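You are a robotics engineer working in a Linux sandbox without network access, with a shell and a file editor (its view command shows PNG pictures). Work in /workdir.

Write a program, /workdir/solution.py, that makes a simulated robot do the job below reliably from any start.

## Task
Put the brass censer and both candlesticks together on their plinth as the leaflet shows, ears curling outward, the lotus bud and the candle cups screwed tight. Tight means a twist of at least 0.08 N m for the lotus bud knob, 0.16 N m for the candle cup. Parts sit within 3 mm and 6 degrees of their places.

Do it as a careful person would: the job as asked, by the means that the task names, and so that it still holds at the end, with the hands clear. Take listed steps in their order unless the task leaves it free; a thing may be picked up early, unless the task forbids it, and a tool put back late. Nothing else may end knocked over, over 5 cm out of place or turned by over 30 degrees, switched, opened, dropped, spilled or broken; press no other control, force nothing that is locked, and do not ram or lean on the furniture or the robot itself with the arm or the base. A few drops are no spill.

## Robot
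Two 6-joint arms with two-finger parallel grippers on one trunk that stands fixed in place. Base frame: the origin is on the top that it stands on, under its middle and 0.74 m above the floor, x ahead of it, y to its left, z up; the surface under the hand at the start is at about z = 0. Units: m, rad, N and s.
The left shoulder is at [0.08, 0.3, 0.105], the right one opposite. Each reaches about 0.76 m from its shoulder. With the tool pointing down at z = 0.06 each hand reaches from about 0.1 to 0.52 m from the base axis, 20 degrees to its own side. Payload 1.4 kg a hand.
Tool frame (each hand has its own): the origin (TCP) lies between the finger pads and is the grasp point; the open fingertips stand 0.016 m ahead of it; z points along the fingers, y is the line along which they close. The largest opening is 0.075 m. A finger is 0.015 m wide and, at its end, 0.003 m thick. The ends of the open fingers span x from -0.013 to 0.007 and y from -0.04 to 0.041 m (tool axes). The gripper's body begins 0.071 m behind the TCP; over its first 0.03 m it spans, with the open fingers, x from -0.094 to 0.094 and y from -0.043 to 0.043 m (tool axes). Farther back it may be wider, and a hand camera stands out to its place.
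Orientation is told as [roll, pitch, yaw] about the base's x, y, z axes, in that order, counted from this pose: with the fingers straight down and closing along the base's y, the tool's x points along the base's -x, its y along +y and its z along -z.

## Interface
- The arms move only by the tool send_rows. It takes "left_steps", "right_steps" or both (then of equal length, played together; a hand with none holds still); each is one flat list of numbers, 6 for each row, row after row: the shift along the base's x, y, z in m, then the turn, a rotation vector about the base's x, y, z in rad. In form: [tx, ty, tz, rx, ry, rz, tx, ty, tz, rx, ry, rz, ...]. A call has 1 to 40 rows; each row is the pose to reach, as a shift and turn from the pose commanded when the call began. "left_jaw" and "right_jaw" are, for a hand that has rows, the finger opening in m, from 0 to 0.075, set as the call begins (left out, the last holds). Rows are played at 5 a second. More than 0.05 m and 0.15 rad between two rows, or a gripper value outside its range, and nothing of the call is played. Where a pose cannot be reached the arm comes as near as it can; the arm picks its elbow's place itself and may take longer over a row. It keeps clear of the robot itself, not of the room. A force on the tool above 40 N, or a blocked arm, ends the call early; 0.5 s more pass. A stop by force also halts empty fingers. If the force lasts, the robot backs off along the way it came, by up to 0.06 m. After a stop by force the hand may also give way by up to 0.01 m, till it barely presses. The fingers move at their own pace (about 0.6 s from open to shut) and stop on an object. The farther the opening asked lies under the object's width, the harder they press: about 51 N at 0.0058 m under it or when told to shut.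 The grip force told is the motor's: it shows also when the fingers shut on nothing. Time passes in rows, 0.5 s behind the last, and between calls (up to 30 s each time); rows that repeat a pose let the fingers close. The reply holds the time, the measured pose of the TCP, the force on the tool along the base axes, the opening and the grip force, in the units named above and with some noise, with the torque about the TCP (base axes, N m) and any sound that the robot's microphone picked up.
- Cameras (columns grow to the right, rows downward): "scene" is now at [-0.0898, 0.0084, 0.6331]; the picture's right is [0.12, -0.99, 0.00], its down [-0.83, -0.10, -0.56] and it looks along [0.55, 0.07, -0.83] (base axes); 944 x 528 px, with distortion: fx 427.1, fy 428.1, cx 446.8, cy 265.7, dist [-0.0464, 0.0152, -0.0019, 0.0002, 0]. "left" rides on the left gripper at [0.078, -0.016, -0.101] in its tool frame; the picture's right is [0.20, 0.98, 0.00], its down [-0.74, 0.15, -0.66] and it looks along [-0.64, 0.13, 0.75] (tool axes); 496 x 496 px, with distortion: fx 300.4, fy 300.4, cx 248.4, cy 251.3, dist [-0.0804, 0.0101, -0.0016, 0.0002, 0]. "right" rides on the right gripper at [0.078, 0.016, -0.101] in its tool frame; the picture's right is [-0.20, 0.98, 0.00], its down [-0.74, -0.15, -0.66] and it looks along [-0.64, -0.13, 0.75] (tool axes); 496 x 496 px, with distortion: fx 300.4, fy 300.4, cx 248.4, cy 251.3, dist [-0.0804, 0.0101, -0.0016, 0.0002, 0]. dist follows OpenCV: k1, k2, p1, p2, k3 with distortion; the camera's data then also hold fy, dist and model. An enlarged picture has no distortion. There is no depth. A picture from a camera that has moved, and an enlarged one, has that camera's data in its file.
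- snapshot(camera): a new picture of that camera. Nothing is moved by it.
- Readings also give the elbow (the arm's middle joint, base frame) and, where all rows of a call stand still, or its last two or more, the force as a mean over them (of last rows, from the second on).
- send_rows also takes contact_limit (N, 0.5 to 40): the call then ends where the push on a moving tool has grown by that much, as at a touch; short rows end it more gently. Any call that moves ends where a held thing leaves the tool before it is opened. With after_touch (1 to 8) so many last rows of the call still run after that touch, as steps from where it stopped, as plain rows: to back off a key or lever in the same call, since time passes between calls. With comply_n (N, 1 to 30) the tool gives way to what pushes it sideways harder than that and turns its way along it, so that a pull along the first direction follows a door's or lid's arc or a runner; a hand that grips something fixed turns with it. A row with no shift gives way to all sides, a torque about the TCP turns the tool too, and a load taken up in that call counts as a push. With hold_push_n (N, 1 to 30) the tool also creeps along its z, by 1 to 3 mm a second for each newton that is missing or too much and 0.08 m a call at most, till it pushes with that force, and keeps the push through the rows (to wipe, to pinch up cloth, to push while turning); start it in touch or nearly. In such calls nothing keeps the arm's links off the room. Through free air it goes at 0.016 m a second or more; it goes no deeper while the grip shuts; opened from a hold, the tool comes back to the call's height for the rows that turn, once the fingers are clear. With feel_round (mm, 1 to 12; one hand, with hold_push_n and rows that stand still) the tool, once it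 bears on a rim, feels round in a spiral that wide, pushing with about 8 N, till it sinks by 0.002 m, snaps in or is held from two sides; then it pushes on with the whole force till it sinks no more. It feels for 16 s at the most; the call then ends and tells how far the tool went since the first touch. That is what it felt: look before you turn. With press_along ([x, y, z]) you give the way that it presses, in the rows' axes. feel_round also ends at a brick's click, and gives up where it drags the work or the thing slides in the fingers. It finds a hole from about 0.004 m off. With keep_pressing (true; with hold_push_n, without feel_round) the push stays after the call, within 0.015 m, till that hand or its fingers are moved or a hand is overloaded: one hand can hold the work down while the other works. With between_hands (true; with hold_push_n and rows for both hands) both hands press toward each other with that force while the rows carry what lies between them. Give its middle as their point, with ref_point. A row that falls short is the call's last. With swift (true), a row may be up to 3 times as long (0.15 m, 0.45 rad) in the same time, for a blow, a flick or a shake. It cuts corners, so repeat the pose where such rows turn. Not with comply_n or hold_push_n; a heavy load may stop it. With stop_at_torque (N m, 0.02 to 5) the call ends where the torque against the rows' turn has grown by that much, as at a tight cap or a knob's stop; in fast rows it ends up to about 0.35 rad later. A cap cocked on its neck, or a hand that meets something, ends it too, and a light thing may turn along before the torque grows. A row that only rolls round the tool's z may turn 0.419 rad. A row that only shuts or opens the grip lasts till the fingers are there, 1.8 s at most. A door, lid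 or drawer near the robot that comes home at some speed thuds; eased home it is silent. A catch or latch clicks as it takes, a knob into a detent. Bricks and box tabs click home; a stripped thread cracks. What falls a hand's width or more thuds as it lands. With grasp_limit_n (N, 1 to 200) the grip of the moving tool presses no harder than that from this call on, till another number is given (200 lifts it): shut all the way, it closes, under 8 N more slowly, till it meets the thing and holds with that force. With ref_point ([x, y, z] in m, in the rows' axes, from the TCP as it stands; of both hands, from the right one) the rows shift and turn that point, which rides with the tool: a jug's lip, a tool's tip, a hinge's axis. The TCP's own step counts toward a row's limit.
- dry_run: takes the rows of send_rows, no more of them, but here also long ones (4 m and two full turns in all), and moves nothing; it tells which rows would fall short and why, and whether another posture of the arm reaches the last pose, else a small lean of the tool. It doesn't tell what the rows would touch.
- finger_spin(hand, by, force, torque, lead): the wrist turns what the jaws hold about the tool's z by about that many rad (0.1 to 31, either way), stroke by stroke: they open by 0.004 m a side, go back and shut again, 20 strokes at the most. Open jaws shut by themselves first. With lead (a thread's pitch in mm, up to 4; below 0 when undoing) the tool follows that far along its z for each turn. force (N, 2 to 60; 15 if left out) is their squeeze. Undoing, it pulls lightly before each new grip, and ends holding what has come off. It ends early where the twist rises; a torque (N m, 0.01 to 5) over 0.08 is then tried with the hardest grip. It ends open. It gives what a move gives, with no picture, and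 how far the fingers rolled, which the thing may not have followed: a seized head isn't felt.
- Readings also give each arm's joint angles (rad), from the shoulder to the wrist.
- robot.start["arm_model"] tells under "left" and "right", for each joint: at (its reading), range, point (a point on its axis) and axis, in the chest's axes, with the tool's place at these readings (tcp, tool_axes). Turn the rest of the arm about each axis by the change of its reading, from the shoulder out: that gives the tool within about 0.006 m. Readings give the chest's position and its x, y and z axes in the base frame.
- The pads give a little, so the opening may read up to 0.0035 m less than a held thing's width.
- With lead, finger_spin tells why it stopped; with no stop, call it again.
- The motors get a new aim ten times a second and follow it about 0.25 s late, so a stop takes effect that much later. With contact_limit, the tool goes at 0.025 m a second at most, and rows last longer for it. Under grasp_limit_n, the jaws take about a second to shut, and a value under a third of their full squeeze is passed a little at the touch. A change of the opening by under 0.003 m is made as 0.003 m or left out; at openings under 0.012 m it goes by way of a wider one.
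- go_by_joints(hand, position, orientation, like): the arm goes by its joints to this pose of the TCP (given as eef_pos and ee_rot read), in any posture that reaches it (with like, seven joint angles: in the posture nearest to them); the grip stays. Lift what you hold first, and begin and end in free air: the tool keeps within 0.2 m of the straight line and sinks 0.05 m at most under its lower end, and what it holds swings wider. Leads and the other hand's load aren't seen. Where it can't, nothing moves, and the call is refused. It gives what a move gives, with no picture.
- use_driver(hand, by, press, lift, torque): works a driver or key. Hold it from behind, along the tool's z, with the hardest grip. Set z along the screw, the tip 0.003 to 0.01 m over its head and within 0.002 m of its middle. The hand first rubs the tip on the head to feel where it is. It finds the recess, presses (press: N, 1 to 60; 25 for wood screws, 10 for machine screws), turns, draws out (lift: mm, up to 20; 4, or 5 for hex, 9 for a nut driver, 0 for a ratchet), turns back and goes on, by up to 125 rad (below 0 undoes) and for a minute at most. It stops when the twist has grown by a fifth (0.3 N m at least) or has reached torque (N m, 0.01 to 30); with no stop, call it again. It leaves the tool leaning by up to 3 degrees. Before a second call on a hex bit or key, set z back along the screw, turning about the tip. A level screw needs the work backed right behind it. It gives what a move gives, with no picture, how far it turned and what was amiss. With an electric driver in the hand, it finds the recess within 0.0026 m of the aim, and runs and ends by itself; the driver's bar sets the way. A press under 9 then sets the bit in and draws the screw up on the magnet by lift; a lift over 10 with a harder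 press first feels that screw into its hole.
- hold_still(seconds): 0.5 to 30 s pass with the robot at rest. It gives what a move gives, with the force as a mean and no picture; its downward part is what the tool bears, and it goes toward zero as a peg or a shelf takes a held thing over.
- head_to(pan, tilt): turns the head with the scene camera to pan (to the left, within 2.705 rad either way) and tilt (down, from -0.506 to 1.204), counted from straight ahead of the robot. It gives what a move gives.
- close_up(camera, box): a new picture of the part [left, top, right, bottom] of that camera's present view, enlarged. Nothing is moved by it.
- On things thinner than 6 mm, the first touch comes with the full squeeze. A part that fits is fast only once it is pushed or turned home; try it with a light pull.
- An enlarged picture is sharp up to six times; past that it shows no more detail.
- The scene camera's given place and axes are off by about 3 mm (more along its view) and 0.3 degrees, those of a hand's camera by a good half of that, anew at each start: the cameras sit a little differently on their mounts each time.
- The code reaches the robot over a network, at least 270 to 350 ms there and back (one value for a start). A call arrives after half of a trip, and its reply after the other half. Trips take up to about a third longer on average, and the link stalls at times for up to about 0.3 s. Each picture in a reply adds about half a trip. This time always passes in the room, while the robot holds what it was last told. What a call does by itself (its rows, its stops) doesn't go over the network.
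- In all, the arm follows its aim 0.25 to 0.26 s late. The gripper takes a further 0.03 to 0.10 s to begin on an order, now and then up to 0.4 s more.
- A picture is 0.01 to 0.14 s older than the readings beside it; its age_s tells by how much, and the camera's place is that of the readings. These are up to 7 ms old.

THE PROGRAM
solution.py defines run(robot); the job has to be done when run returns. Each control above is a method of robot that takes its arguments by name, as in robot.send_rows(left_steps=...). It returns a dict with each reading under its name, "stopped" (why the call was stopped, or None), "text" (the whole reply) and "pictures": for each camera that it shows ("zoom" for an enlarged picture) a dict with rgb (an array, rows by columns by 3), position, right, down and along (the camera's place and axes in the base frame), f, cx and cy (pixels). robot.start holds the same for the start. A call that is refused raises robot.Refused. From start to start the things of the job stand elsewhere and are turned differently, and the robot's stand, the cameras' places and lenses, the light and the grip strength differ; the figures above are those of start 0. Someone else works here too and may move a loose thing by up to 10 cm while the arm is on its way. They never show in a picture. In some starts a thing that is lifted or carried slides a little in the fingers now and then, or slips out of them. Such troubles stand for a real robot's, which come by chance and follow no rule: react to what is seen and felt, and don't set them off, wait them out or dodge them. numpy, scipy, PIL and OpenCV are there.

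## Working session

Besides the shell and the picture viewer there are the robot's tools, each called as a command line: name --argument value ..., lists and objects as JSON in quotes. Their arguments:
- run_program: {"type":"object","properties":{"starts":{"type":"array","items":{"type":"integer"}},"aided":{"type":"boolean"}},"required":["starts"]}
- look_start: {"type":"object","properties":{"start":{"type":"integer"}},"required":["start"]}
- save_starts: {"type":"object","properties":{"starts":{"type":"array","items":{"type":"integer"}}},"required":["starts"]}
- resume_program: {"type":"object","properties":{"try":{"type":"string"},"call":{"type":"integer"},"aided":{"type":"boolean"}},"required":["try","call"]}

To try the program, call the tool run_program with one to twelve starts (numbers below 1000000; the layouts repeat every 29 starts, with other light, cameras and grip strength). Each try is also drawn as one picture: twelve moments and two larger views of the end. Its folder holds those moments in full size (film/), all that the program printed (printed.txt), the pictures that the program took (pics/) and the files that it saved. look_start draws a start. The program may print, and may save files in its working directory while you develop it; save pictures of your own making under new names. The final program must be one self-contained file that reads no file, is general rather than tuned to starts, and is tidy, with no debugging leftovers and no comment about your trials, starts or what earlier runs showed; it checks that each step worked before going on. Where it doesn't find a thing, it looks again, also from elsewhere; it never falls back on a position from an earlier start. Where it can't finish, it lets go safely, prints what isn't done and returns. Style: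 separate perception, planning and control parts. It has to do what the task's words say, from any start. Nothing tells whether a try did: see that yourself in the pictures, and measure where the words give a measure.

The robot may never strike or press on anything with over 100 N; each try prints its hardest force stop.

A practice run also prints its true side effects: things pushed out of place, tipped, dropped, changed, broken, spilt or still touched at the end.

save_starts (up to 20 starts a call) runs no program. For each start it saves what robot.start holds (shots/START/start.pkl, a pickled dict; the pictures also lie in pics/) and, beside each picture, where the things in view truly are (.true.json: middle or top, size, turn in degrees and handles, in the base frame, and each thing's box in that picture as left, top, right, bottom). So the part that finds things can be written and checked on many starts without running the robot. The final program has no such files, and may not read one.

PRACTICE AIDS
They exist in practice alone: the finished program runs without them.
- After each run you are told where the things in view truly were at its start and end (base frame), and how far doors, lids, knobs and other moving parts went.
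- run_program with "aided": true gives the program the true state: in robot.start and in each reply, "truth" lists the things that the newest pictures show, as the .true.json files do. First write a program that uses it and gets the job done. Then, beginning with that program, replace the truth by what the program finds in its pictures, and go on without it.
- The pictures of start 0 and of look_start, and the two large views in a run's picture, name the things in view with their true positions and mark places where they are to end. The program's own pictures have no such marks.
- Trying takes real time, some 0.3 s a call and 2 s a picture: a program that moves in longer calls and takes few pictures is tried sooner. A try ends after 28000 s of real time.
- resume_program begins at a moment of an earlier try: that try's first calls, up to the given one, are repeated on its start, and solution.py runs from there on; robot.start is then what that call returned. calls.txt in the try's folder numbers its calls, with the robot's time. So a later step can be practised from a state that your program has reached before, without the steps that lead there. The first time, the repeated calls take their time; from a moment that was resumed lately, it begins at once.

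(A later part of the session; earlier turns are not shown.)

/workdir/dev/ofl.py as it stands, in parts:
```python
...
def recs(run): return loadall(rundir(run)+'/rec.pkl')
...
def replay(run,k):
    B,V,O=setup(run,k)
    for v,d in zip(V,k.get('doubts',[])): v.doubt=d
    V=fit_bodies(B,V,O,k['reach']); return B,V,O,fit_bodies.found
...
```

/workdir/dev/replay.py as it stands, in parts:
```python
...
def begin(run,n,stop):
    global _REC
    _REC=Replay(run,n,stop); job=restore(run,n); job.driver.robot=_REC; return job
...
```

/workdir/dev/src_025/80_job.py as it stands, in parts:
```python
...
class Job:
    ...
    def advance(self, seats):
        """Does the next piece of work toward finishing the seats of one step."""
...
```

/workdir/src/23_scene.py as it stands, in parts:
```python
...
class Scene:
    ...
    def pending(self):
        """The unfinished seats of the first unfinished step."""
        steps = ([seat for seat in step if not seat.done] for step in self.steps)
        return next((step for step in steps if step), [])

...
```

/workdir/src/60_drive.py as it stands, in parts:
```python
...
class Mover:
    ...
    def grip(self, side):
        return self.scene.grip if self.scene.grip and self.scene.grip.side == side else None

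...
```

```bash
cd /workdir && cat > /tmp/d1.py <<'EOF'
import sys
sys.argv=['x']
exec(open('/workdir/dev/replay.py').read().split("if __name__")[0])
job=begin('027_start24',523,534)
try: job.advance(job.scene.pending())
except Exception as e:
    tb=e.__traceback__
    while tb:
        if tb.tb_frame.f_code.co_name=='fit_bodies': L=tb.tb_frame.f_locals
        tb=tb.tb_next
    print('stage',L['stage'],L['_'])
    for p,o,off,w,s in L['sets']: print(L['pairs'][p],len(o),np.isfinite(off).all(),np.isfinite(w).all(),np.isfinite(o.normals).all(),np.isfinite(o.pixels).all(),o.scale)
    print(np.isfinite(L['stiffness']).all(),np.isfinite(L['normal']).all(),np.isfinite(L['slope']).all())
    for t,p in zip(L['things'],L['priors']): print(np.isfinite(p).all(),np.isfinite(t.doubt).all(),np.isfinite(t.pose).all())
    print(job.scene.grip.pose, job.scene.grip.anchor)
EOF
python3 /tmp/d1.py 2>&1 | tail -32
```

```text
    ~~~~~~~~~~~~~~~~~~~~~~~~~^^^^^^^^^^^^^^^^^^^^^^^^^^^^^
  File "/workdir/src/70_look.py", line 310, in measure_grip
    sighting, slid = self.sight_grip(seat, border)
                     ~~~~~~~~~~~~~~~^^^^^^^^^^^^^^
  File "/workdir/src/70_look.py", line 295, in sight_grip
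    first = sight(as_before(grip, tool))
  File "/workdir/src/70_look.py", line 293, in sight
    return Sighting(bodies, self.fit(bodies, views, [part] + members, tag="grip"), cover, part.pose)
                            ~~~~~~~~^^^^^^^^^^^^^^^^^^^^^^^^^^^^^^^^^^^^^^^^^^^^^
  File "/workdir/src/70_look.py", line 246, in fit
    fitted = fit_bodies(bodies, views, self.blockers([*bodies, *without]), reach)
  File "/workdir/src/35_fit.py", line 243, in fit_bodies
    away = np.r_[np.concatenate([difference(t.pose, p) for t, p in zip(things, priors)]), extra]
                                 ~~~~~~~~~~^^^^^^^^^^^
  File "/workdir/src/00_head.py", line 90, in difference
    spin = Rotation.from_matrix(pose[:3, :3] @ origin[:3, :3].T).as_rotvec()
           ~~~~~~~~~~~~~~~~~~~~^^^^^^^^^^^^^^^^^^^^^^^^^^^^^^^^^
  File "scipy/spatial/transform/_rotation.pyx", line 1159, in scipy.spatial.transform._rotation.Rotation.from_matrix
    u, s, vh = gufunc(a, signature=signature)
               ~~~~~~^^^^^^^^^^^^^^^^^^^^^^^^
    raise LinAlgError("SVD did not converge")
numpy.linalg.LinAlgError: SVD did not converge

During handling of the above exception, another exception occurred:

Traceback (most recent call last):
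  File "/tmp/d1.py", line 13, in <module>
    print(np.isfinite(L['stiffness']).all(),np.isfinite(L['normal']).all(),np.isfinite(L['slope']).all())
                                                                                       ~^^^^^^^^^
KeyError: "local variable ''slope'' is not defined"
```

```bash
cd /workdir && sed -i "s/,np.isfinite(L\['slope'\]).all())/)/" /tmp/d1.py && python3 /tmp/d1.py 2>/dev/null | tail -32; sed -n '/^def as_before/,/^def as_slid/p' src/40_find.py; sed -n '/^class Grip/,/^class /p' src/23_scene.py
```

```text
[525]   scan scene [(' bud', 0.63, 0.7, 0.21)]
[526]   scan right [('neck', 1.0, 0.67, 0.25), ('stem', 1.0, 0.7, 0.2), ('tand', 0.82, 0.66, 0.25), ('bowl', 0.72, 0.71, 0.18), (' lid', 0.65, 0.67, 0.2)]
[527]   watch left [-0.13  0.14  0.11]
stage 0 0
(0, 0) 157 True True True True 3596.1775727185614
(0, 1) 208 True True True True 3311.004354218142
(1, 0) 152 True True True True 2506.495174791881
(1, 1) 109 True True True True 2721.7499387939297
False False
True True True
True True True
True True True
True True True
False True False
[[ 0.6887 -0.0037 -0.725   0.0221]
 [ 0.0009 -1.      0.0059  0.0002]
 [-0.725  -0.0047 -0.6887  0.0348]
 [ 0.      0.      0.      1.    ]] [[ 0.6887 -0.0037 -0.725   0.0221]
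 [ 0.0009 -1.      0.0059  0.0002]
 [-0.725  -0.0047 -0.6887  0.0348]
 [ 0.      0.      0.      1.    ]]
def as_before(grip, tool):
    """A gripped part as it sits in the hand if it has not slid."""
    if grip.anchor is not None:
        return in_hand(grip, tool, tool @ grip.anchor, spread(0.5, 0.4, 0.5, 0.8, 1.2, 0.8), 0.6)
    return in_hand(grip, tool, tool @ grip.pose, spread(0.9, 0.5, 0.9, grip.hold.give, 1.5, grip.hold.give), 0.8)


def as_slid(grip, tool, cover):
class Grip:
    """A part in one hand: the hold that it is gripped by, and its pose in the tool's frame.

    anchor is that pose as it was best measured since the part last slid, and anchored_by how well.
    """

    anchor, anchored_by = None, 0

    def __init__(self, side, part, hold, pose):
        self.side, self.part, self.hold, self.pose = side, part, hold, pose

    @property
    def bite(self):
        """How far the part reaches in between the pads."""
        x, y, z = apply(self.pose, self.part.shape.clusters[0][2]).T
        inward = np.min([FINGER_END - z, 7 * MM - x, x + 7 * MM + 0.8 * (FINGER_END - z)], 0)
        return inward[abs(y) > self.hold.width / 2 - 2.5 * MM].max(initial=0.0)


class Scene:
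```

```bash
cd /workdir && sed -n 110,293p src/30_view.py; python3 - <<'EOF'
exec(open('/workdir/dev/ofl.py').read())
for r in recs('027_start24')[526:533]: print(r['n'],r['name'],r['reply'].get('left_joint angles'),r['reply'].get('left_eef_pos'))
EOF
```

```text
def find_features(view):
    grey = cv2.cvtColor(view.rgb, cv2.COLOR_RGB2GRAY)
    finder = cv2.SIFT_create(1200, contrastThreshold=0.012, enable_precise_upscale=True)
    points, codes = finder.detectAndCompute(grey, past_fingers(view))
    if len(points) < 2:
        return np.zeros((0, 2)), np.zeros((0, 128), np.float32)
    return view.flatten([p.pt for p in points]), np.sqrt(codes / codes.sum(1, keepdims=True))


def match_features(first, second):
    """Index pairs of features that look alike and fit one two-view geometry."""
    if min(len(first[0]), len(second[0])) < 12:
        return []
    likeness = first[1] @ second[1].T
    index, best = np.arange(len(likeness)), likeness.argmax(1)
    top = likeness[index, best]
    mutual = top >= likeness.max(0)[best]
    likeness[index, best] = 0
    good = index[mutual & (1 - top < 0.55 * (1 - likeness.max(1)))]
    if len(good) < 12:
        return []
    _, kept = cv2.findEssentialMat(first[0][good], second[0][best[good]], np.eye(3), cv2.RANSAC, 0.99, 0.003, 200)
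    if kept is None or kept.sum() < 12:
        return []
    good = good[kept[:, 0] > 0]
    return list(zip(good, best[good]))


def track_features(views):
    """Features seen in three or more views: first guesses of their places, and their sightings."""
    features = [find_features(view) for view in views]
    parent = {}

    def root(node):
        while parent.setdefault(node, node) != node:
            parent[node] = node = parent[parent[node]]
        return node

    for i, j in itertools.combinations(range(len(views)), 2):
        if views[i].pose[:3, 2] @ views[j].pose[:3, 2] > 0.4:
            for a, b in match_features(features[i], features[j]):
                first, second = root((i, a)), root((j, b))
                parent[first] = second
    tracks = {}
    for node in list(parent):
        tracks.setdefault(root(node), []).append(node)
    places, sightings = [], []
    for track in tracks.values():
        if len(track) < 3 or len({i for i, _ in track}) < len(track):
            continue
        eyes = np.array([views[i].pose[:3, 3] for i, _ in track])
        rays = unit(np.array([views[i].pose[:3, :3] @ np.r_[features[i][0][k], 1] for i, k in track]))
        across = np.eye(3) - rays[:, :, None] * rays[:, None, :]
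        place = np.linalg.solve(across.sum(0) + 1e-3 * np.eye(3),
                                np.einsum("nij,nj->i", across, eyes) + 1e-3 * (eyes[0] + rays[0]))
        if ((place - eyes) * rays).sum(1).min() < 0.15:
            place = eyes[0] + 3 * rays[0]
        sightings += [(i, len(places), *features[i][0][k]) for i, k in track]
        places.append(place)
    return np.array(places), np.array(sightings)


class Rig:
    """Turns told camera poses into true ones, once calibrated from overlapping pictures."""

    JOINT_SCATTER = np.array([0.06, 0.015, 0.015, 0.03, 0.04, 0.04]) * DEG
    HEAD_SPREAD = np.r_[3 * MM, 3 * MM, 6 * MM, [0.3 * DEG] * 3]

    def __init__(self, start):
        self.arms = {side: Arm(side) for side in SIDES}
        self.told_mounts = {}
        for side in SIDES:
            model = start["arm_model"][side]
            axes = Rotation.from_matrix(np.array(model["tool_axes"]).T).as_matrix()
            tool = make_pose(axes, start[side + "_eef_pos"])
            self.told_mounts[side] = inverse(tool) @ told_pose(start["pictures"][side])
        self.mounts = dict(self.told_mounts)
        self.gains = {camera: white_balance(View(picture, camera)) for camera, picture in start["pictures"].items()}
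        self.head_error = np.zeros(6)
        self.levelling = np.eye(4)
        self.landmarks = np.zeros((0, 3))

    def view(self, picture, camera, lag=0.0, payload=0.0):
        view = View(picture, camera, lag=lag)
        view.rgb = cv2.transform(view.rgb, np.diag(self.gains[camera]))
        if camera != "scene":
            view.q = self.arms[camera].backward(view.told @ inverse(self.told_mounts[camera]))
        view.pose = self.camera_pose(view, payload)
        return view

    def camera_pose(self, view, payload=0.0):
        if view.camera == "scene":
            return self.levelling @ view.told @ nudge(np.eye(4), self.head_error)
        return self.arms[view.camera].true_pose(view.q, view.lag, payload) @ self.mounts[view.camera]

    def scatter(self, view):
        """Covariance of a camera's true pose about the calibrated one."""
        floor = np.diag(np.r_[[0.15 * MM] * 3, [0.02 * DEG] * 3] ** 2)
        if view.camera == "scene":
            return floor
        steps = self.arms[view.camera].jacobian(view.q, view.pose[:3, 3]) * self.JOINT_SCATTER
        return floor + steps @ steps.T

    def move_frame(self, change):
        """Carries the whole calibration into a corrected base frame."""
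        self.levelling = change @ self.levelling
        self.landmarks = apply(change, self.landmarks)
        for arm in self.arms.values():
            errors = arm.errors.copy()
            errors[:6] = difference(change @ arm.true_links[0], arm.links[0])
            arm.set_errors(errors)

    def model_terms(self, views, poses):
        """Normal equations that tie the cameras' poses to the arms' and head's errors."""
        count, per_arm = 6 * len(views), len(Arm.ERROR_MEAN)
        slots = {"left": slice(count, count + per_arm), "right": slice(count + per_arm, count + 2 * per_arm),
                 "scene": slice(count + 2 * per_arm, None)}
        leeway = np.r_[Arm.error_spread(), Arm.error_spread(), self.HEAD_SPREAD]
        away = np.r_[np.concatenate([self.arms[s].errors - Arm.ERROR_MEAN for s in SIDES]), self.head_error]
        normal = np.diag(np.r_[np.zeros(count), leeway ** -2.0])
        slope = np.r_[np.zeros(count), away / leeway ** 2]
        for i, (view, pose) in enumerate(zip(views, poses)):
            view.pose = self.camera_pose(view)
            rows = np.zeros((6, len(slope)))
            rows[:, 6 * i:6 * i + 6] = np.eye(6)
            if view.camera == "scene":
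                rows[:, slots["scene"]] = -np.kron(np.eye(2), view.told[:3, :3])
            else:
                arm = self.arms[view.camera]
                rows[:, slots[view.camera]] = -arm.error_jacobian(view.q, view.lag, view.pose[:3, 3])
            used = np.flatnonzero(rows.any(0))
            weighted = rows[:, used].T @ np.linalg.inv(self.scatter(view))
            normal[np.ix_(used, used)] += weighted @ rows[:, used]
            slope[used] += weighted @ difference(pose, view.pose)
        return normal, slope, slots

    def calibrate(self, views):
        """Bundle adjustment. Returns how many sightings fit in each view."""
        places, sightings = track_features(views)
        if len(places) < 50:
            return np.zeros(len(views), int)
        seen_by, seen, flat = sightings[:, 0].astype(int), sightings[:, 1].astype(int), sightings[:, 2:]
        focal = np.array([view.focal[0] for view in views])[seen_by]
        poses, count = np.array([view.pose for view in views]), 6 * len(views)
        rows = np.arange(2 * len(seen))
        for step in range(24):
            reach = places[seen] - poses[seen_by, :3, 3]
            local = np.einsum("nij,ni->nj", poses[seen_by, :3, :3], reach)
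            depth = np.maximum(local[:, 2:], 0.03)
            residual = (local[:, :2] / depth - flat) * focal[:, None]
            miss, tolerance = norm(residual), max(0.5, 30 * 0.7 ** step)
            weight = (local[:, 2] > 0.03) / np.sqrt(1 + (miss / tolerance) ** 2) / max(0.5, tolerance / 3)
            lens = np.concatenate([np.tile(np.eye(2), (len(seen), 1, 1)), -(local[:, :2] / depth)[..., None]], 2)
            by_place = np.einsum("nak,njk->naj", lens * (focal * weight / depth[:, 0])[:, None, None],
                                 poses[seen_by, :3, :3])
            by_camera = np.concatenate([-by_place, np.cross(by_place, reach[:, None])], 2)
            cameras, points = (
                sparse.csr_matrix((block.ravel(), (rows.repeat(width), (width * index.repeat(2)[:, None]
                                                                       + np.arange(width)).ravel())),
                                  shape=(len(rows), width * total))
                for block, index, width, total in ((by_camera, seen_by, 6, len(views)),
                                                   (by_place, seen, 3, len(places))))
            residual = (residual * weight[:, None]).ravel()
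            blocks = np.eye(3) * (30 / np.maximum(norm(places), 0.5) ** 2)[:, None, None]
            np.add.at(blocks, seen, np.einsum("nai,naj->nij", by_place, by_place))
            solved = sparse.bsr_matrix((np.linalg.inv(blocks), np.arange(len(places)), np.arange(len(places) + 1)))
            coupling, pull = cameras.T @ points, points.T @ residual
            normal, slope, slots = self.model_terms(views, poses)
            normal[:count, :count] += (cameras.T @ cameras - coupling @ solved @ coupling.T).toarray()
            slope[:count] += cameras.T @ residual - coupling @ (solved @ pull)
            change = -np.linalg.solve(normal, slope)
            places -= (solved @ (pull + coupling.T @ change[:count])).reshape(-1, 3)
            poses = np.array([nudge(pose, c) for pose, c in zip(poses, change[:count].reshape(-1, 6))])
            self.head_error = self.head_error + change[slots["scene"]]
            for side, arm in self.arms.items():
                arm.set_errors(arm.errors + change[slots[side]])
        for view, pose in zip(views, poses):
            view.pose = pose
        self.landmarks = places[np.bincount(seen[miss < 1], minlength=len(places)) >= 4]
        return np.bincount(seen_by[miss < 1], minlength=len(views))


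527 send_rows [-1.3, -0.101, 0.0, 1.438, 1.108, 1.567, -0.003] [0.151, 0.6257, 0.2701]
528 send_rows [-0.77, -0.876, 0.0, 2.063, 1.344, 1.173, -1.0] [0.1824, 0.3767, 0.21]
529 close_up None None
530 close_up None None
531 close_up None None
532 send_rows [-1.295, -0.103, 0.0, 1.443, 1.107, 1.566, -0.009] [0.1522, 0.6247, 0.269]
533 snapshot None None
```

```bash
cd /workdir && python3 - <<'EOF'
exec(open('/workdir/dev/ofl.py').read())
for run,a,b in (('027_start24',523,533),('027_start24',345,356),('027_start20',555,564)):
  for r in recs(run)[a:b]:
    if 'right_joint angles' in r['reply']: print(r['n'],r['name'],r['reply'].get('right_joint angles'),r['reply'].get('right_eef_pos'),r['reply'].get('left_joint angles'), r['reply']['stopped'], [l[:200] for l in r['reply']['text'].split('\n') if 'reach' in l])
  print()
EOF
grep -n "JOINT_MARGIN\|margin(" src/*.py | cut -c1-170
```

```text
524 send_rows [0.819, 0.417, 0.0, 1.36, 0.642, 1.105, -0.52] [0.3641, 0.1055, 0.155] [-1.3, -0.101, 0.0, 1.44, 1.108, 1.567, -0.003] None []
527 send_rows [1.038, 0.901, 0.0, 0.424, 1.082, 1.154, -0.443] [0.3099, 0.2227, 0.1872] [-1.3, -0.101, 0.0, 1.438, 1.108, 1.567, -0.003] None []
528 send_rows [1.038, 0.901, 0.0, 0.422, 1.082, 1.154, -0.443] [0.3099, 0.2227, 0.1875] [-0.77, -0.876, 0.0, 2.063, 1.344, 1.173, -1.0] None []
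532 send_rows [1.038, 0.901, 0.0, 0.422, 1.082, 1.154, -0.443] [0.3098, 0.2228, 0.1876] [-1.295, -0.103, 0.0, 1.443, 1.107, 1.566, -0.009] None []

347 send_rows [1.112, 0.543, 0.0, 1.365, -0.065, 1.316, -0.063] [0.3004, 0.2758, 0.2015] [-1.293, -0.099, 0.0, 1.438, 1.107, 1.574, 0.0] None []
348 send_rows [1.403, 0.888, 0.0, 0.698, 0.501, 2.562, 0.475] [0.2881, 0.2796, 0.2034] [-1.293, -0.099, 0.0, 1.438, 1.107, 1.574, 0.0] None []
349 send_rows [1.401, 0.881, 0.0, 0.71, 0.485, 2.567, 0.471] [0.2892, 0.2789, 0.2055] [-1.293, -0.099, 0.0, 1.438, 1.107, 1.574, 0.0] None []
350 send_rows [1.401, 0.881, 0.0, 0.712, 0.483, 2.567, 0.471] [0.2892, 0.2791, 0.2052] [-1.293, -0.099, 0.0, 1.438, 1.107, 1.574, 0.0] None []
351 send_rows [1.419, 0.852, 0.0, 0.757, 0.489, 2.581, 0.487] [0.279, 0.2753, 0.2054] [-1.293, -0.099, 0.0, 1.436, 1.107, 1.574, 0.0] None ['right hand out of reach, approached as far as the arm can: row 2 (row 2: the arm would meet the other arm; short by 0.005 m and 0.0 rad)']
352 go_by_joints [1.419, 0.853, 0.0, 0.757, 0.489, 2.58, 0.485] [0.2795, 0.2753, 0.2048] [-1.293, -0.099, 0.0, 1.436, 1.107, 1.574, 0.0] None []
353 send_rows [1.412, 0.85, 0.0, 0.691, 0.548, 2.578, 0.482] [0.2824, 0.2706, 0.2241] [-1.293, -0.099, 0.0, 1.436, 1.107, 1.574, 0.0] None ['right hand out of reach, approached as far as the arm can: row 2 (row 2: the arm would meet the other arm; short by 0.012 m and 0.0 rad)']
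354 go_by_joints [1.412, 0.848, 0.0, 0.689, 0.55, 2.578, 0.482] [0.2822, 0.2705, 0.2247] [-1.293, -0.099, 0.0, 1.436, 1.107, 1.574, 0.0] None []
355 send_rows [-1.297, -0.093, 0.0, 1.435, 1.094, 1.578, 0.0] [0.1519, -0.6301, 0.2702] [-1.295, -0.098, 0.0, 1.436, 1.107, 1.574, 0.0] None []

556 send_rows [1.084, 0.915, 0.0, 0.41, 1.272, 1.297, -0.354] [0.2862, 0.1914, 0.1592] [1.862, -0.843, 0.0, 2.354, 1.14, 2.316, 1.415] None []
557 send_rows [1.077, 0.944, 0.0, 0.344, 1.307, 1.295, -0.353] [0.2889, 0.1907, 0.1605] [1.862, -0.843, 0.0, 2.354, 1.14, 2.316, 1.415] None []
558 send_rows [1.084, 0.939, 0.0, 0.375, 1.288, 1.299, -0.349] [0.2868, 0.1929, 0.1558] [1.862, -0.843, 0.0, 2.354, 1.14, 2.316, 1.415] None []
559 send_rows [1.079, 0.92, 0.0, 0.414, 1.265, 1.297, -0.354] [0.289, 0.1916, 0.1558] [1.864, -0.843, 0.0, 2.354, 1.14, 2.316, 1.415] None []
560 send_rows [1.079, 0.925, 0.0, 0.398, 1.278, 1.299, -0.349] [0.289, 0.1909, 0.1567] [1.864, -0.843, 0.0, 2.354, 1.14, 2.316, 1.415] None []

src/10_arm.py:82:    def margin(q):
src/50_plan.py:82:        return roomy & (self.arm.margin(q) >= min(0.0, self.arm.margin(self.ends).min()))
src/50_plan.py:110:                  folded_waypoints(self.arm, self.ends, count, rng), branches[self.arm.margin(branches) > 0.05]]
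src/50_plan.py:162:    return q[arm.margin(q) > 0.02]
src/50_plan.py:177:    return q[arm.margin(q) > 0.08][:count]
src/50_plan.py:185:    return q[(arm.margin(q) > 0.08) & (norm(out[:, :2]) < 0.24) & (abs(out[:, 2] - 0.13) < 0.08)][:count]
src/55_grasp.py:6:JOINT_MARGIN = 0.035
src/55_grasp.py:14:    margin = arm.margin(q)
src/55_grasp.py:16:    return np.where((gaps >= strict * LEAST_GAP) & (margin >= strict * JOINT_MARGIN), cost, np.inf)
src/55_grasp.py:58:            costs[live[arm.margin(arm.backward(poses[live])) < -0.1]] = np.inf
src/55_grasp.py:62:            reached = arm.margin(q) >= 0
src/55_grasp.py:145:    live = np.flatnonzero((arm.margin(q) > 0) & (tools[:, 2, 2] < -0.2))
src/55_grasp.py:151:    pressable = (arm.margin(aims) > 0.015) & (clearance(arm, aims, hold.width, robot) > 2 * LEAST_GAP)
src/55_grasp.py:219:    margins = np.min([arm.margin(arm.solve(poses @ shift(z=-back), rounds=1))
src/56_planner.py:19:    q = q[arm.margin(q) > 0.08][:400]
src/56_planner.py:44:               & (tools[:, 2, 3] > 0.1) & (tools[:, 2, 2] < -0.3) & (tools[:, 0, 3] > 0.05) & (arm.margin(q) > 0.08))
src/60_drive.py:147:        if (arm.margin(np.array(q)) < -0.03).any():
src/60_drive.py:180:        if (arm.margin(q) < 0).any():
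src/60_drive.py:252:        roomy = (arm.margin(q) > JOINT_MARGIN) & (self.gaps(side, np.nan_to_num(q)) > 0)
src/60_drive.py:253:        return ways[np.argmax(4 * (arm.margin(q) > 0) + 2 * (shares >= 0.5) + roomy)]
src/75_hands.py:132:                self.mover.check(side, self.driver.trace(side, poses[arm.margin(arm.solve(poses)) > 0]))
src/75_hands.py:166:        roomy = (arm.margin(q) > JOINT_MARGIN) & (self.mover.gaps(side, np.nan_to_num(q)) > LEAST_GAP)
```

```bash
cd /workdir && cat src/55_grasp.py src/56_planner.py
```

```text
# =============================================================================
# Planning: grasps
# =============================================================================

LEAST_GAP = 4 * MM
JOINT_MARGIN = 0.035
BACK_OFF = 40 * MM
HOVER = 8 * MM
AZIMUTH_STEP = AZIMUTHS[1]


def strain(arm, q, gaps, strict=1.0):
    """A cost that grows as gaps get narrow and joints near their ends."""
    margin = arm.margin(q)
    cost = (6 * MM / np.maximum(gaps, MM)) ** 2 + 0.04 / np.maximum(margin, 0.01) + 0.1 * q[..., 5] ** 2
    return np.where((gaps >= strict * LEAST_GAP) & (margin >= strict * JOINT_MARGIN), cost, np.inf)


def clockwise(costs, steps):
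    """For each azimuth (the last axis), the costs of it and of the next steps clockwise."""
    return np.array([np.roll(costs, step, -1) for step in range(steps + 1)])


class Spot:
    """A pose that a part is taken from or put at, with what each arm can do there.

    The part goes straight up from it by rise. others gives for each side the bodies of the
    other arm. At a seat the part may be turned to any way in which it looks the same, and
    the hand must be able to give a screwed part its first turn. shunned are the hands and tool
    poses with which something went wrong before. strict scales the gaps and margins asked for.
    """

    def __init__(self, shape, pose, rise, things, others, seat=None, part=None, shunned=(), strict=1.0):
        self.shape, self.pose, self.rise, self.seat, self.part = shape, pose, rise, seat, part
        self.shunned, self.strict = shunned, strict
        self.brushed = [body for body in things if body.shape.holds and norm(body.pose[:2, 3] - pose[:2, 3]) < 0.01]
        self.obstacles = {side: [b for b in things if b not in self.brushed] + others[side] for side in SIDES}
        self.screwed, self.snug = bool(seat and seat.twist), bool(part and post_under(part))
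        every = max(1, round(shape.period / AZIMUTH_STEP)) if seat else len(AZIMUTHS)
        self.turns = np.arange(0, len(AZIMUTHS), every)
        self.tables = {}

    def gaps(self, arm, q, hold, opened):
        return clearance(arm, q, hold.opening if opened else hold.width, self.obstacles[arm.side], None,
                         self.brushed + [Body(self.shape, self.pose)] * opened)

    def costs(self, arm, hold, tools, strict=1.0):
        """Cost of taking or leaving the part with each tool pose; inf where it can't be done.

        The shut hand goes straight up, and the open hand backs off along its fingers, at least half the way.
        """
        stages = [(tools, True), (shift(z=self.rise) @ tools, False), (tools @ shift(z=-BACK_OFF / 2), True)]
        stages += [(shift(z=height) @ tools, False) for height in np.arange(0.02, self.rise - 0.005, 0.025)]
        stages += [(tools @ shift(z=-BACK_OFF), True)]
        costs = np.where((tools[:, 2, 2] < -0.2) & (not (self.snug and hold.slanted)), 0.0, np.inf)
        for poses, _ in stages[:3]:
            live = np.flatnonzero(costs < np.inf)
            costs[live[arm.margin(arm.backward(poses[live])) < -0.1]] = np.inf
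        for poses, opened in stages:
            live, own = np.flatnonzero(costs < np.inf), np.full(len(costs), np.inf)
            q = arm.solve(poses[live], rounds=2)
            reached = arm.margin(q) >= 0
            if reached.any():
                own[live[reached]] = strain(arm, q[reached], self.gaps(arm, q[reached], hold, opened), strict)
            costs = np.maximum(costs, np.minimum(own, 3) if poses is stages[-1][0] else own)
        weight = np.cross(self.pose[:3, :3] @ (self.shape.centre - hold.point), self.shape.mass * GRAVITY * UP)
        costs += np.nan_to_num(10 * abs(tools[:, :3, 1] @ weight))
        if self.seat:
            sight = unit(apply(inverse(tools), self.pose[:3, 3]) - LENS * [1, arm.sign, 1]) @ (LENS_AXIS * [1, arm.sign, 1])
            costs += np.nan_to_num(np.arccos(np.minimum(sight, 1)) / (27 * DEG)) ** 6
        for side, tool in self.shunned:
            if side == arm.side:
                apart = norm(tools[:, :3, 3] - tool[:3, 3])
                costs += 1.0 * (apart < 0.04) + 3 * (apart + 0.05 * abs(tools - tool)[:, :3, :3].max((1, 2)) < 0.03)
        return costs

    def with_first_turn(self, costs):
        """Costs by azimuth, with those of going on clockwise from there if the part is screwed."""
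        if not self.screwed:
            return costs
        return np.min([clockwise(costs, steps).max(0) + extra for steps, extra in ((2, 3), (4, 0.4), (7, 0))], 0)

    def table(self, arm):
        """Cost of each grasp, by hold, lean and azimuth."""
        if arm.side not in self.tables:
            costs = np.array([hold.cost + self.costs(arm, hold, (self.pose @ grasps).reshape(-1, 4, 4), self.strict)
                              for hold, grasps in zip(self.shape.holds, self.shape.grasps)])
            costs = self.with_first_turn(costs.reshape(self.shape.grasps.shape[:3]))
            self.tables[arm.side] = (np.min([np.roll(costs, -k, 2) for k in self.turns], 0)
                                     + 0.25 * (LEANS[:, None] - 27 * DEG) ** 2)
        return self.tables[arm.side]

    def grasp(self, side, costs, flat_index):
        index = np.unravel_index(flat_index, costs.shape)
        return Grasp(side, self.shape.holds[index[0]], self.shape.grasps[index], costs[index])

    def grasps(self, arm):
        """All grasps that work here."""
        costs = self.table(arm)
        return [self.grasp(arm.side, costs, index) for index in np.flatnonzero(np.isfinite(costs))]

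    def spin_for(self, arm, grip):
        """The best turn of a gripped part here, and how far the hand can go on clockwise; None if none works."""
        costs = self.costs(arm, grip.hold, self.pose @ turn(2, AZIMUTHS) @ inverse(grip.pose), strict=0.4)
        reach = np.cumprod(np.isfinite(clockwise(costs, 8)), 0).sum(0) - 1
        total = self.with_first_turn(costs)
        best = self.turns[total[self.turns].argmin()]
        return (AZIMUTHS[best], reach[best] * AZIMUTH_STEP) if np.isfinite(total[best]) else None


class Grasp:
    """A way for one hand to grip a part; pose is the tool's in the part's frame."""

    def __init__(self, side, hold, pose, cost=0.0):
        self.side, self.hold, self.pose, self.cost = side, hold, pose, cost


def direct_grasp(arms, source, target):
    """The cheapest grasp that serves at both spots; None if there is none."""
    grasps = []
    for side, arm in arms.items():
        near = max(norm(spot.pose[:2, 3] - arm.base[:2]) for spot in (source, target)) < 0.74
        if near and np.isfinite(source.table(arm)).any():
            costs = source.table(arm) + target.table(arm)
            grasps.append(source.grasp(side, costs, costs.argmin()))
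    return cheapest(grasps)


def cheapest(choices):
    return min((c for c in choices if c and np.isfinite(c.cost)), key=lambda choice: choice.cost, default=None)


class Stroke:
    """A way to turn a seated part: a grasp at azimuth 0, and the azimuths to come in at, begin at and end at."""

    def __init__(self, grasp, entry, begin, end, cost):
        self.grasp, self.entry, self.begin, self.end, self.cost = grasp, entry, begin, end, cost


def best_stroke(arm, spot, press, longest):
    """The best stroke of one arm that can press down with press (N), of longest steps at most."""
    hold, grasps = spot.shape.holds[0], spot.shape.grasps[0]
    tools = (spot.pose @ grasps).reshape(-1, 4, 4)
    q = arm.solve(tools, rounds=2)
    live = np.flatnonzero((arm.margin(q) > 0) & (tools[:, 2, 2] < -0.2))
    if not len(live):
        return None
    q = q[live]
    aims = q + arm.lead(q, np.zeros(3), -press * UP)
    robot = [body for body in spot.obstacles[arm.side] if body.shape.look == "robot"]
    pressable = (arm.margin(aims) > 0.015) & (clearance(arm, aims, hold.width, robot) > 2 * LEAST_GAP)
    costs = np.full(len(tools), np.inf)
    costs[live] = np.where(pressable, strain(arm, q, spot.gaps(arm, q, hold, True)), np.inf)
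    costs, entries = costs.reshape(grasps.shape[:2]), spot.costs(arm, hold, tools).reshape(grasps.shape[:2])
    strokes = []
    for steps in range(2, longest + 1):
        ways_in = clockwise(entries, steps)
        total = clockwise(costs, steps).max(0) + 0.3 * ways_in.min(0) + 2 * LEANS[:, None] ** 2 + 25 / steps
        lean, begin = np.unravel_index(total.argmin(), total.shape)
        azimuths = (begin - np.array([ways_in[:, lean, begin].argmin(), 0, steps])) * AZIMUTH_STEP
        strokes.append(Stroke(Grasp(arm.side, hold, grasps[lean, 0]), *azimuths, total.min()))
    return cheapest(strokes)


class Handover:
    """A part passes from one hand to the other, with the giving tool at a pose in the air."""

    def __init__(self, giving, taking, tool, cost):
        self.giving, self.taking, self.tool, self.cost = giving, taking, tool, cost


def hand_gaps(pairs):
    """Least gaps between two hands at one part, as the second comes in and shuts, and the first leaves."""
    gaps = np.empty(len(pairs))
    for holds in {(a.hold, b.hold) for a, b in pairs}:
        chosen = [i for i, (a, b) in enumerate(pairs) if (a.hold, b.hold) == holds]
        first, second = (np.array([pairs[i][k].pose for i in chosen]) for k in (0, 1))
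        giver, taker = pairs[0][0].side, pairs[0][1].side
        stages = [stage for back in (shift(), shift(z=-BACK_OFF / 2), shift(z=-BACK_OFF))
                  for stage in ((first, holds[0].width, second @ back, holds[1].opening),
                                (first @ back, holds[0].opening, second, holds[1].width))]
        stages += [(first, holds[0].width, second, holds[1].width)]
        gaps[chosen] = np.min([gaps_between(sum(hand_movers(taker, b, b_width), []), hand_bodies(giver, a, a_width))
                               for a, a_width, b, b_width in stages], 0)
    return gaps


def free_grasps(shape, side):
    """All grasps of a part in the air in which only the fingertips come near it."""
    grasps = []
    for hold, poses in zip(shape.holds, shape.grasps):
        poses = poses[:, hold.fits].reshape(-1, 4, 4)
        gaps = np.min([gaps_between(hand_movers(side, poses @ shift(z=-back), hold.opening)[1], [Body(shape, shift())])
                       for back in (0, BACK_OFF / 2)], 0)
        grasps += [Grasp(side, hold, pose, hold.cost + (6 * MM / gap) ** 2) for pose, gap in zip(poses, gaps) if gap > LEAST_GAP]
    return grasps


def roomy_pairs(givings, takings, room, rng):
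    """Some pairs of grasps that leave room (m) between the hands, with their costs; the cheapest first."""
    pairs = list(itertools.product(givings, takings))
    pairs = [pairs[i] for i in rng.permutation(len(pairs))[:1000]]
    return sorted([(a, b, a.cost + b.cost + (10 * MM / gap) ** 2) for (a, b), gap in zip(pairs, hand_gaps(pairs))
                   if gap > room], key=lambda pair: pair[2])


def handovers(arms, givings, takings, things, room, rng):
    """Some handovers that work, from giving grasps to taking ones."""
    pairs = roomy_pairs(givings, takings, room, rng)[:60]
    if not pairs:
        return []
    giver, taker = arms[pairs[0][0].side], arms[pairs[0][1].side]
    q = rng.uniform([0.3, -0.7, 0.9, -0.6, 0.5, -1.8], [1.4, 0.6, 2.4, 1.4, 2.6, 1.8], (30000, 6))
    tools = giver.forward(q)
    q = q[(abs(tools[:, :3, 3] - [0.33, 0, 0.28]) < [0.1, 0.13, 0.06]).all(1) & (tools[:, 2, 2] < 0.2)]
    which = rng.integers(0, len(pairs), len(q))
    tools = giver.frames(q, giver.true_links)[6]
    reaching = tools @ np.array([inverse(a.pose) @ b.pose for a, b, _ in pairs])[which]
    margins = np.min([arm.margin(arm.solve(poses @ shift(z=-back), rounds=1))
                      for arm, poses in ((giver, tools), (taker, reaching)) for back in (0, BACK_OFF)], 0)
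    costs = np.array([cost for _, _, cost in pairs])[which] + 0.3 / np.maximum(margins, 1e-3) + reaching[:, 2, 2]
    kept = [i for i in np.argsort(costs)[:80] if margins[i] > 0.12]
    if not kept:
        return []
    q, other = q[kept], taker.solve(reaching[kept], rounds=2)
    for arm, own, far_arm, far in ((giver, q, taker, other), (taker, other, giver, q)):
        limbs = robot_bodies(far_arm.side, far_arm.frames(far, far_arm.true_links), 0.0)[3:]
        costs[kept] += strain(arm, own, clearance(arm, own, 0.03, things + limbs) / 3)
    return [Handover(*pairs[which[i]][:2], tools[i], costs[i]) for i in kept if np.isfinite(costs[i])]


# =============================================================================
# Planning: the next move
# =============================================================================

def parked(arm):
    """Joint angles with the hand out to its side, above all parts."""
    heading = 1.3 * arm.sign
    return arm.backward(tool_pose([*arm.base[:2] + 0.34 * turn(2, heading)[:2, 0], 0.27], heading, 0.7))


def best_lookout(arm, lens, mount, eye, places, weights, scene, rng):
    """The raised posture in which the head (at eye) and the hand's camera see the most weight of places.

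    Returns that weight, the posture, and the middle of what the head sees.
    """
    q = rng.uniform([-2.2, -1.2, 0.8, 0, 0.3, -1.9], [2.2, 0.9, 2.9, 1.45, 2.8, 1.9], (6000, 6))
    tools = arm.forward(q)
    q = q[(abs(tools[:, 2, 3] - scene.floor() - 0.1) < 0.06) & (tools[:, 2, 2] < -0.5) & (tools[:, 0, 3] > 0)]
    q = q[arm.margin(q) > 0.08][:400]
    q = q[clearance(arm, q, WIDE_OPEN, scene.things(), floor=scene.floor()) > 0.025][:150]
    lens, choices = copy.copy(lens), [(0.0, parked(arm), places[weights.argmax()])]
    for angles in q:
        frames = arm.true_frames(angles)
        bodies, lens.pose = robot_bodies(arm.side, frames, WIDE_OPEN), frames[6] @ mount
        by_head = weights * ~hidden(eye, places, bodies, 8 * MM)
        seen = np.maximum(0.7 * by_head, weights * well_seen(lens, places, bodies[3:])).sum()
        choices.append((seen, angles, np.average(places, 0, by_head + 1e-9)))
    return max(choices, key=lambda choice: choice[0])


def best_watch(arm, lens, mount, width, subjects, things, rival, busy, floor, rng):
    """The posture in which an idle hand's camera best shows some bodies; None if none does.

    It is to look level, and across the sight of the other hand's camera at rival. busy has the
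    other arm's bodies in each posture that it is to take; the first is the one to see past.
    """
    point = subjects[0].pose[:3, 3]
    q = rng.uniform([-1.5, -1.0, 0.6, -0.6, 0.3, -1.9], [2.4, 1.3, 2.8, 1.45, 2.8, 1.9], (40000, 6))
    tools = arm.forward(q)
    local, sights = apply(inverse(tools @ mount), point), point - apply(tools, mount[:3, 3])
    merits = (norm(np.cross(unit(sights), unit(point - rival))) * norm(unit(sights)[:, :2])
              / (1 + (norm(sights) / 0.45) ** 4))
    merits *= ((norm(local[:, :2]) < 0.6 * local[:, 2]) & (norm(tools[:, :2, 3] - point[:2]) > 0.13)
               & (tools[:, 2, 3] > 0.1) & (tools[:, 2, 2] < -0.3) & (tools[:, 0, 3] > 0.05) & (arm.margin(q) > 0.08))
    kept = np.argsort(-merits * rng.uniform(0.3, 1, len(q)))[:400]
    kept = kept[merits[kept] > 0]
    kept = kept[clearance(arm, q[kept], width, things + subjects + sum(busy, []), floor=floor) > 0.034][:40]
    choices = [(0.03, None)]
    for index in kept:
        frames = arm.true_frames(q[index])
        view = lens.zoomed(frames[6] @ mount, point, 0.16)
        others = subjects + things + busy[0] + robot_bodies(arm.side, frames, width)[:3]
        outlines = [Outline(view, body, [other for other in others if other is not body], 120) for body in subjects]
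        shares = [min(1.0, 1.4 * len(outline) / outline.whole) for outline in outlines]
        choices.append((merits[index] * shares[0] * shares[1] ** 0.5, q[index]))
    return max(choices, key=lambda choice: choice[0])[1]


class Move:
    """A part is taken with a grasp, to go to a seat; with no seat, to a place where it lies better."""

    def __init__(self, part, grasp, seat, cost=0.0):
        self.part, self.grasp, self.seat, self.cost, self.tries = part, grasp, seat, cost, 0


class Planner:
    """Chooses which part goes next, with which hand and grasp, and by what way."""

    EASY, HARD, DETOUR = 7.0, 13.0, 3.0

    def __init__(self, arms, scene, rng):
        self.arms, self.scene, self.rng, self.shunned = arms, scene, rng, []

    @contextlib.contextmanager
    def trying(self, side, tool):
        """Shuns a hand's tool pose from now on if there is trouble with it."""
        self.shunned.append((side, tool))
        yield
        self.shunned.pop()

    def spot(self, shape, pose, rise, without=(), **details):
        others = {OTHER[side]: robot_bodies(side, arm.frames(parked(arm)), WIDE_OPEN)
                  for side, arm in self.arms.items()}
        return Spot(shape, pose, rise, self.scene.things(without), others, shunned=self.shunned, **details)

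    def source(self, part, strict=1.0):
        spot = self.spot(part.shape, part.pose, 35 * MM, [part], part=part, strict=strict)
        spot.rise = max([spot.rise] + [body.box[:, 2].max() - part.pose[2, 3] + HOVER for body in spot.brushed])
        return spot

    def target(self, seat, without=()):
        return self.spot(seat.shape, seat.pose, seat.entry + HOVER, without, seat=seat)

    def blocks(self, part, seat):
        """Whether a loose part is in the way of what goes into a seat."""
        poses = np.array([seat.raised(height) for height in np.linspace(0, seat.entry + HOVER, 4)])
        return gaps_between([(poses, seat.shape.clusters[0], 0.0)], [part]).min() < 2 * MM

    def next_move(self, seats):
        """The first move toward filling one of the seats, which all take the same shape."""
        parts = [part for part in self.scene.loose if part.shape is seats[0].shape]
        for part in self.scene.loose:
            if blocked := [seat for seat in seats if self.blocks(part, seat)]:
                parts, seats = [part], [seat for seat in blocked if seat.shape is part.shape]
        if not parts:
            raise Trouble(f"no {seats[0].shape.name} is to be seen")
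        sources, target = [self.source(part) for part in parts], functools.cache(self.target)
        pairs = [(source, target(seat, (source.part,) * int(norm(source.pose[:2, 3] - seat.pose[:2, 3]) < 0.16)))
                 for source in sources for seat in seats]
        direct = {pair: direct_grasp(self.arms, *pair) for pair in pairs}
        cost = {(a, b): direct[a, b].cost if direct[a, b] else 20 + 5 * norm(a.pose[:3, 3] - b.pose[:3, 3])
                for a, b in pairs}

        def with_twin(pair):
            return 1.001 * cost[pair] + sum(cost[a, b] for a, b in pairs if a is not pair[0] and b.seat is not pair[1].seat)

        moves = []
        for source, target in sorted(pairs, key=with_twin):
            grasp = direct[source, target]
            moves.append(grasp and Move(source.part, grasp, target.seat, grasp.cost))
            if not grasp or grasp.cost > self.EASY:
                moves.append(self.by_relay(source, target))
                if not moves[-1] or moves[-1].cost > self.HARD:
                    moves.append(self.by_handover(source, target))
            if (move := cheapest(moves)) and move.cost < self.HARD:
                return move
        move = cheapest(moves + [self.out_of_a_corner(part, seats) for part in parts])
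        if not move:
            raise Trouble(f"no hand can get at the {parts[0].shape.name}")
        return move

    def out_of_a_corner(self, part, seats):
        """A move that only sees to getting hold of a part, however narrowly."""
        source = self.source(part, 0.35)
        grasps = [grasp for arm in self.arms.values() for grasp in source.grasps(arm)]
        seat = min(seats, key=lambda seat: norm(seat.pose[:2, 3] - part.pose[:2, 3]), default=None)
        extra = self.HARD * (1 + part.times_taken + source.snug)
        return cheapest([Move(part, grasp, seat, grasp.cost + extra + self.rng.random()) for grasp in grasps])

    def by_relay(self, source, target):
        """A move to a place on the table where the part stands, or lies as now, and can be gripped anew."""
        if source.shape is EAR:
            return None
        users = [[arm for arm in self.arms.values() if np.isfinite(spot.table(arm)).any()] for spot in (source, target)]
        lying = [rest for rest in source.shape.rests if abs(rest[2, 2] - source.pose[2, 2]) < 0.1 < 1 - abs(rest[2, 2])]
        places, best = self.free_places(source.part, users)[:10] if all(users) else (), None
        for rest, place in itertools.product([np.eye(4)] + lying[:1], places):
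            for pose in source.shape.turned(rest, 60 * DEG):
                seat = Seat(source.shape, offset=shift(*place) @ pose)
                first = direct_grasp(self.arms, source, self.target(seat, [source.part]))
                second = first and direct_grasp(self.arms, self.spot(source.shape, seat.pose, 35 * MM, [source.part]),
                                                target)
                if second:
                    best = cheapest([best, Move(source.part, first, seat, first.cost + second.cost + self.DETOUR)])
            if best and best.cost < self.EASY + self.DETOUR:
                break
        return best

    def by_handover(self, source, target):
        """A move that passes the part from hand to hand, once if that will do."""
        things = self.scene.things([source.part])
        for way in self.pass_once, self.pass_twice, self.pass_twice:
            if handover := cheapest([way(source.grasps(arm), target, things, 2 * LEAST_GAP) for arm in self.arms.values()]):
                return Move(source.part, handover.giving, target.seat, handover.cost + self.DETOUR)
        return None

    def handover(self, grip, seat):
        """The next handover that the gripped part needs to reach a seat; None if repeated draws find none."""
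        case = [Grasp(grip.side, grip.hold, inverse(grip.pose))], self.target(seat), self.scene.things(), LEAST_GAP
        return next(filter(None, (way(*case) for way in [self.pass_once] * 3 + [self.pass_twice] * 4)), None)

    def pass_once(self, givings, target, things, room):
        """The best handover from one of a hand's grasps to one that serves at the target."""
        takings = target.grasps(self.arms[OTHER[givings[0].side]]) if givings else []
        return cheapest(handovers(self.arms, givings, takings, things, room, self.rng))

    def pass_twice(self, givings, target, things, room):
        """The best handover after which the part can be handed back in a grasp that serves at the target."""
        takings = target.grasps(self.arms[givings[0].side]) if givings else []
        if not takings:
            return None
        pairs = roomy_pairs(givings, free_grasps(target.shape, OTHER[givings[0].side]), room, self.rng)
        between = list(dict.fromkeys(taking for _, taking, _ in pairs))
        onward = handovers(self.arms, between, takings, things, 2 * LEAST_GAP, self.rng)
        between = [Grasp(back.giving.side, back.giving.hold, back.giving.pose, back.cost) for back in onward]
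        return cheapest(handovers(self.arms, givings, between, things, room, self.rng))

    def free_places(self, part, users):
        """Places on the table with room for a part, well apart; first those handy to an arm of each group."""
        places = level_grid((0.05, 0.52), (-0.7, 0.7), 0.02, 0.0).reshape(-1, 3)
        places = places[(places[:, :2] @ self.scene.table[:, :2].T + self.scene.table[:, 2]).max(1) < 0]
        room = np.min([body.shape.distance(apply(inverse(body.pose), places + 0.015 * UP))
                       for body in self.scene.things([part]) + [POST_BODY]], 0) - part.shape.high[0]
        costs = (0.03 / np.maximum(room, MM)) ** 2
        for arms in users:
            costs += np.min([((norm(places[:, :2] - arm.base[:2]) - 0.35) / 0.15) ** 4 for arm in arms], 0)
        chosen = []
        for index in np.argsort(costs):
            if room[index] > 0.012 and all(norm(places[index] - other) > 0.05 for other in chosen):
                chosen.append(places[index])
        return chosen

    def place_to_rest(self, grip):
        """A seat on the table where the gripped part can be left: as it stands or lies, or else as it is held."""
        shape, arm = grip.part.shape, self.arms[grip.side]
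        places = self.free_places(grip.part, [[arm], [arm], [self.arms[OTHER[grip.side]]]])[:12]
        held = [tool_pose([0, 0, 0], 0, tilt) @ turn(2, roll) @ grip.pose for tilt in (0, 0.5, 1) for roll in (0, 1.5, -1.5)]
        held = [shift(*-apply(pose, shape.centre)[:2], -apply(pose, shape.corners)[:, 2].min()) @ pose for pose in held]
        lying, held = (sorted(rests, key=lambda rest: apply(rest, shape.centre)[2]) for rests in (shape.rests, held))
        rests = lying[:2] + [np.eye(4)] if shape is EAR else [np.eye(4)] + lying[:2]
        for rest, place in itertools.product(rests + held, places):
            for pose in self.rng.permutation(shape.turned(rest, 30 * DEG)):
                seat = Seat(shape, offset=shift(*place) @ pose)
                room = gaps_between([(seat.pose[None], shape.clusters[0], 0.0)], self.scene.things())[0]
                if room > 0.01 and self.target(seat).spin_for(arm, grip):
                    return seat
        raise Trouble(f"there is no place to set the {shape.name} down")

    def stroke(self, seat, press, longest):
        spot = self.spot(seat.shape, seat.pose, 0.0, [seat.part])
        return cheapest([best_stroke(arm, spot, press, longest) for arm in self.arms.values()])
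```

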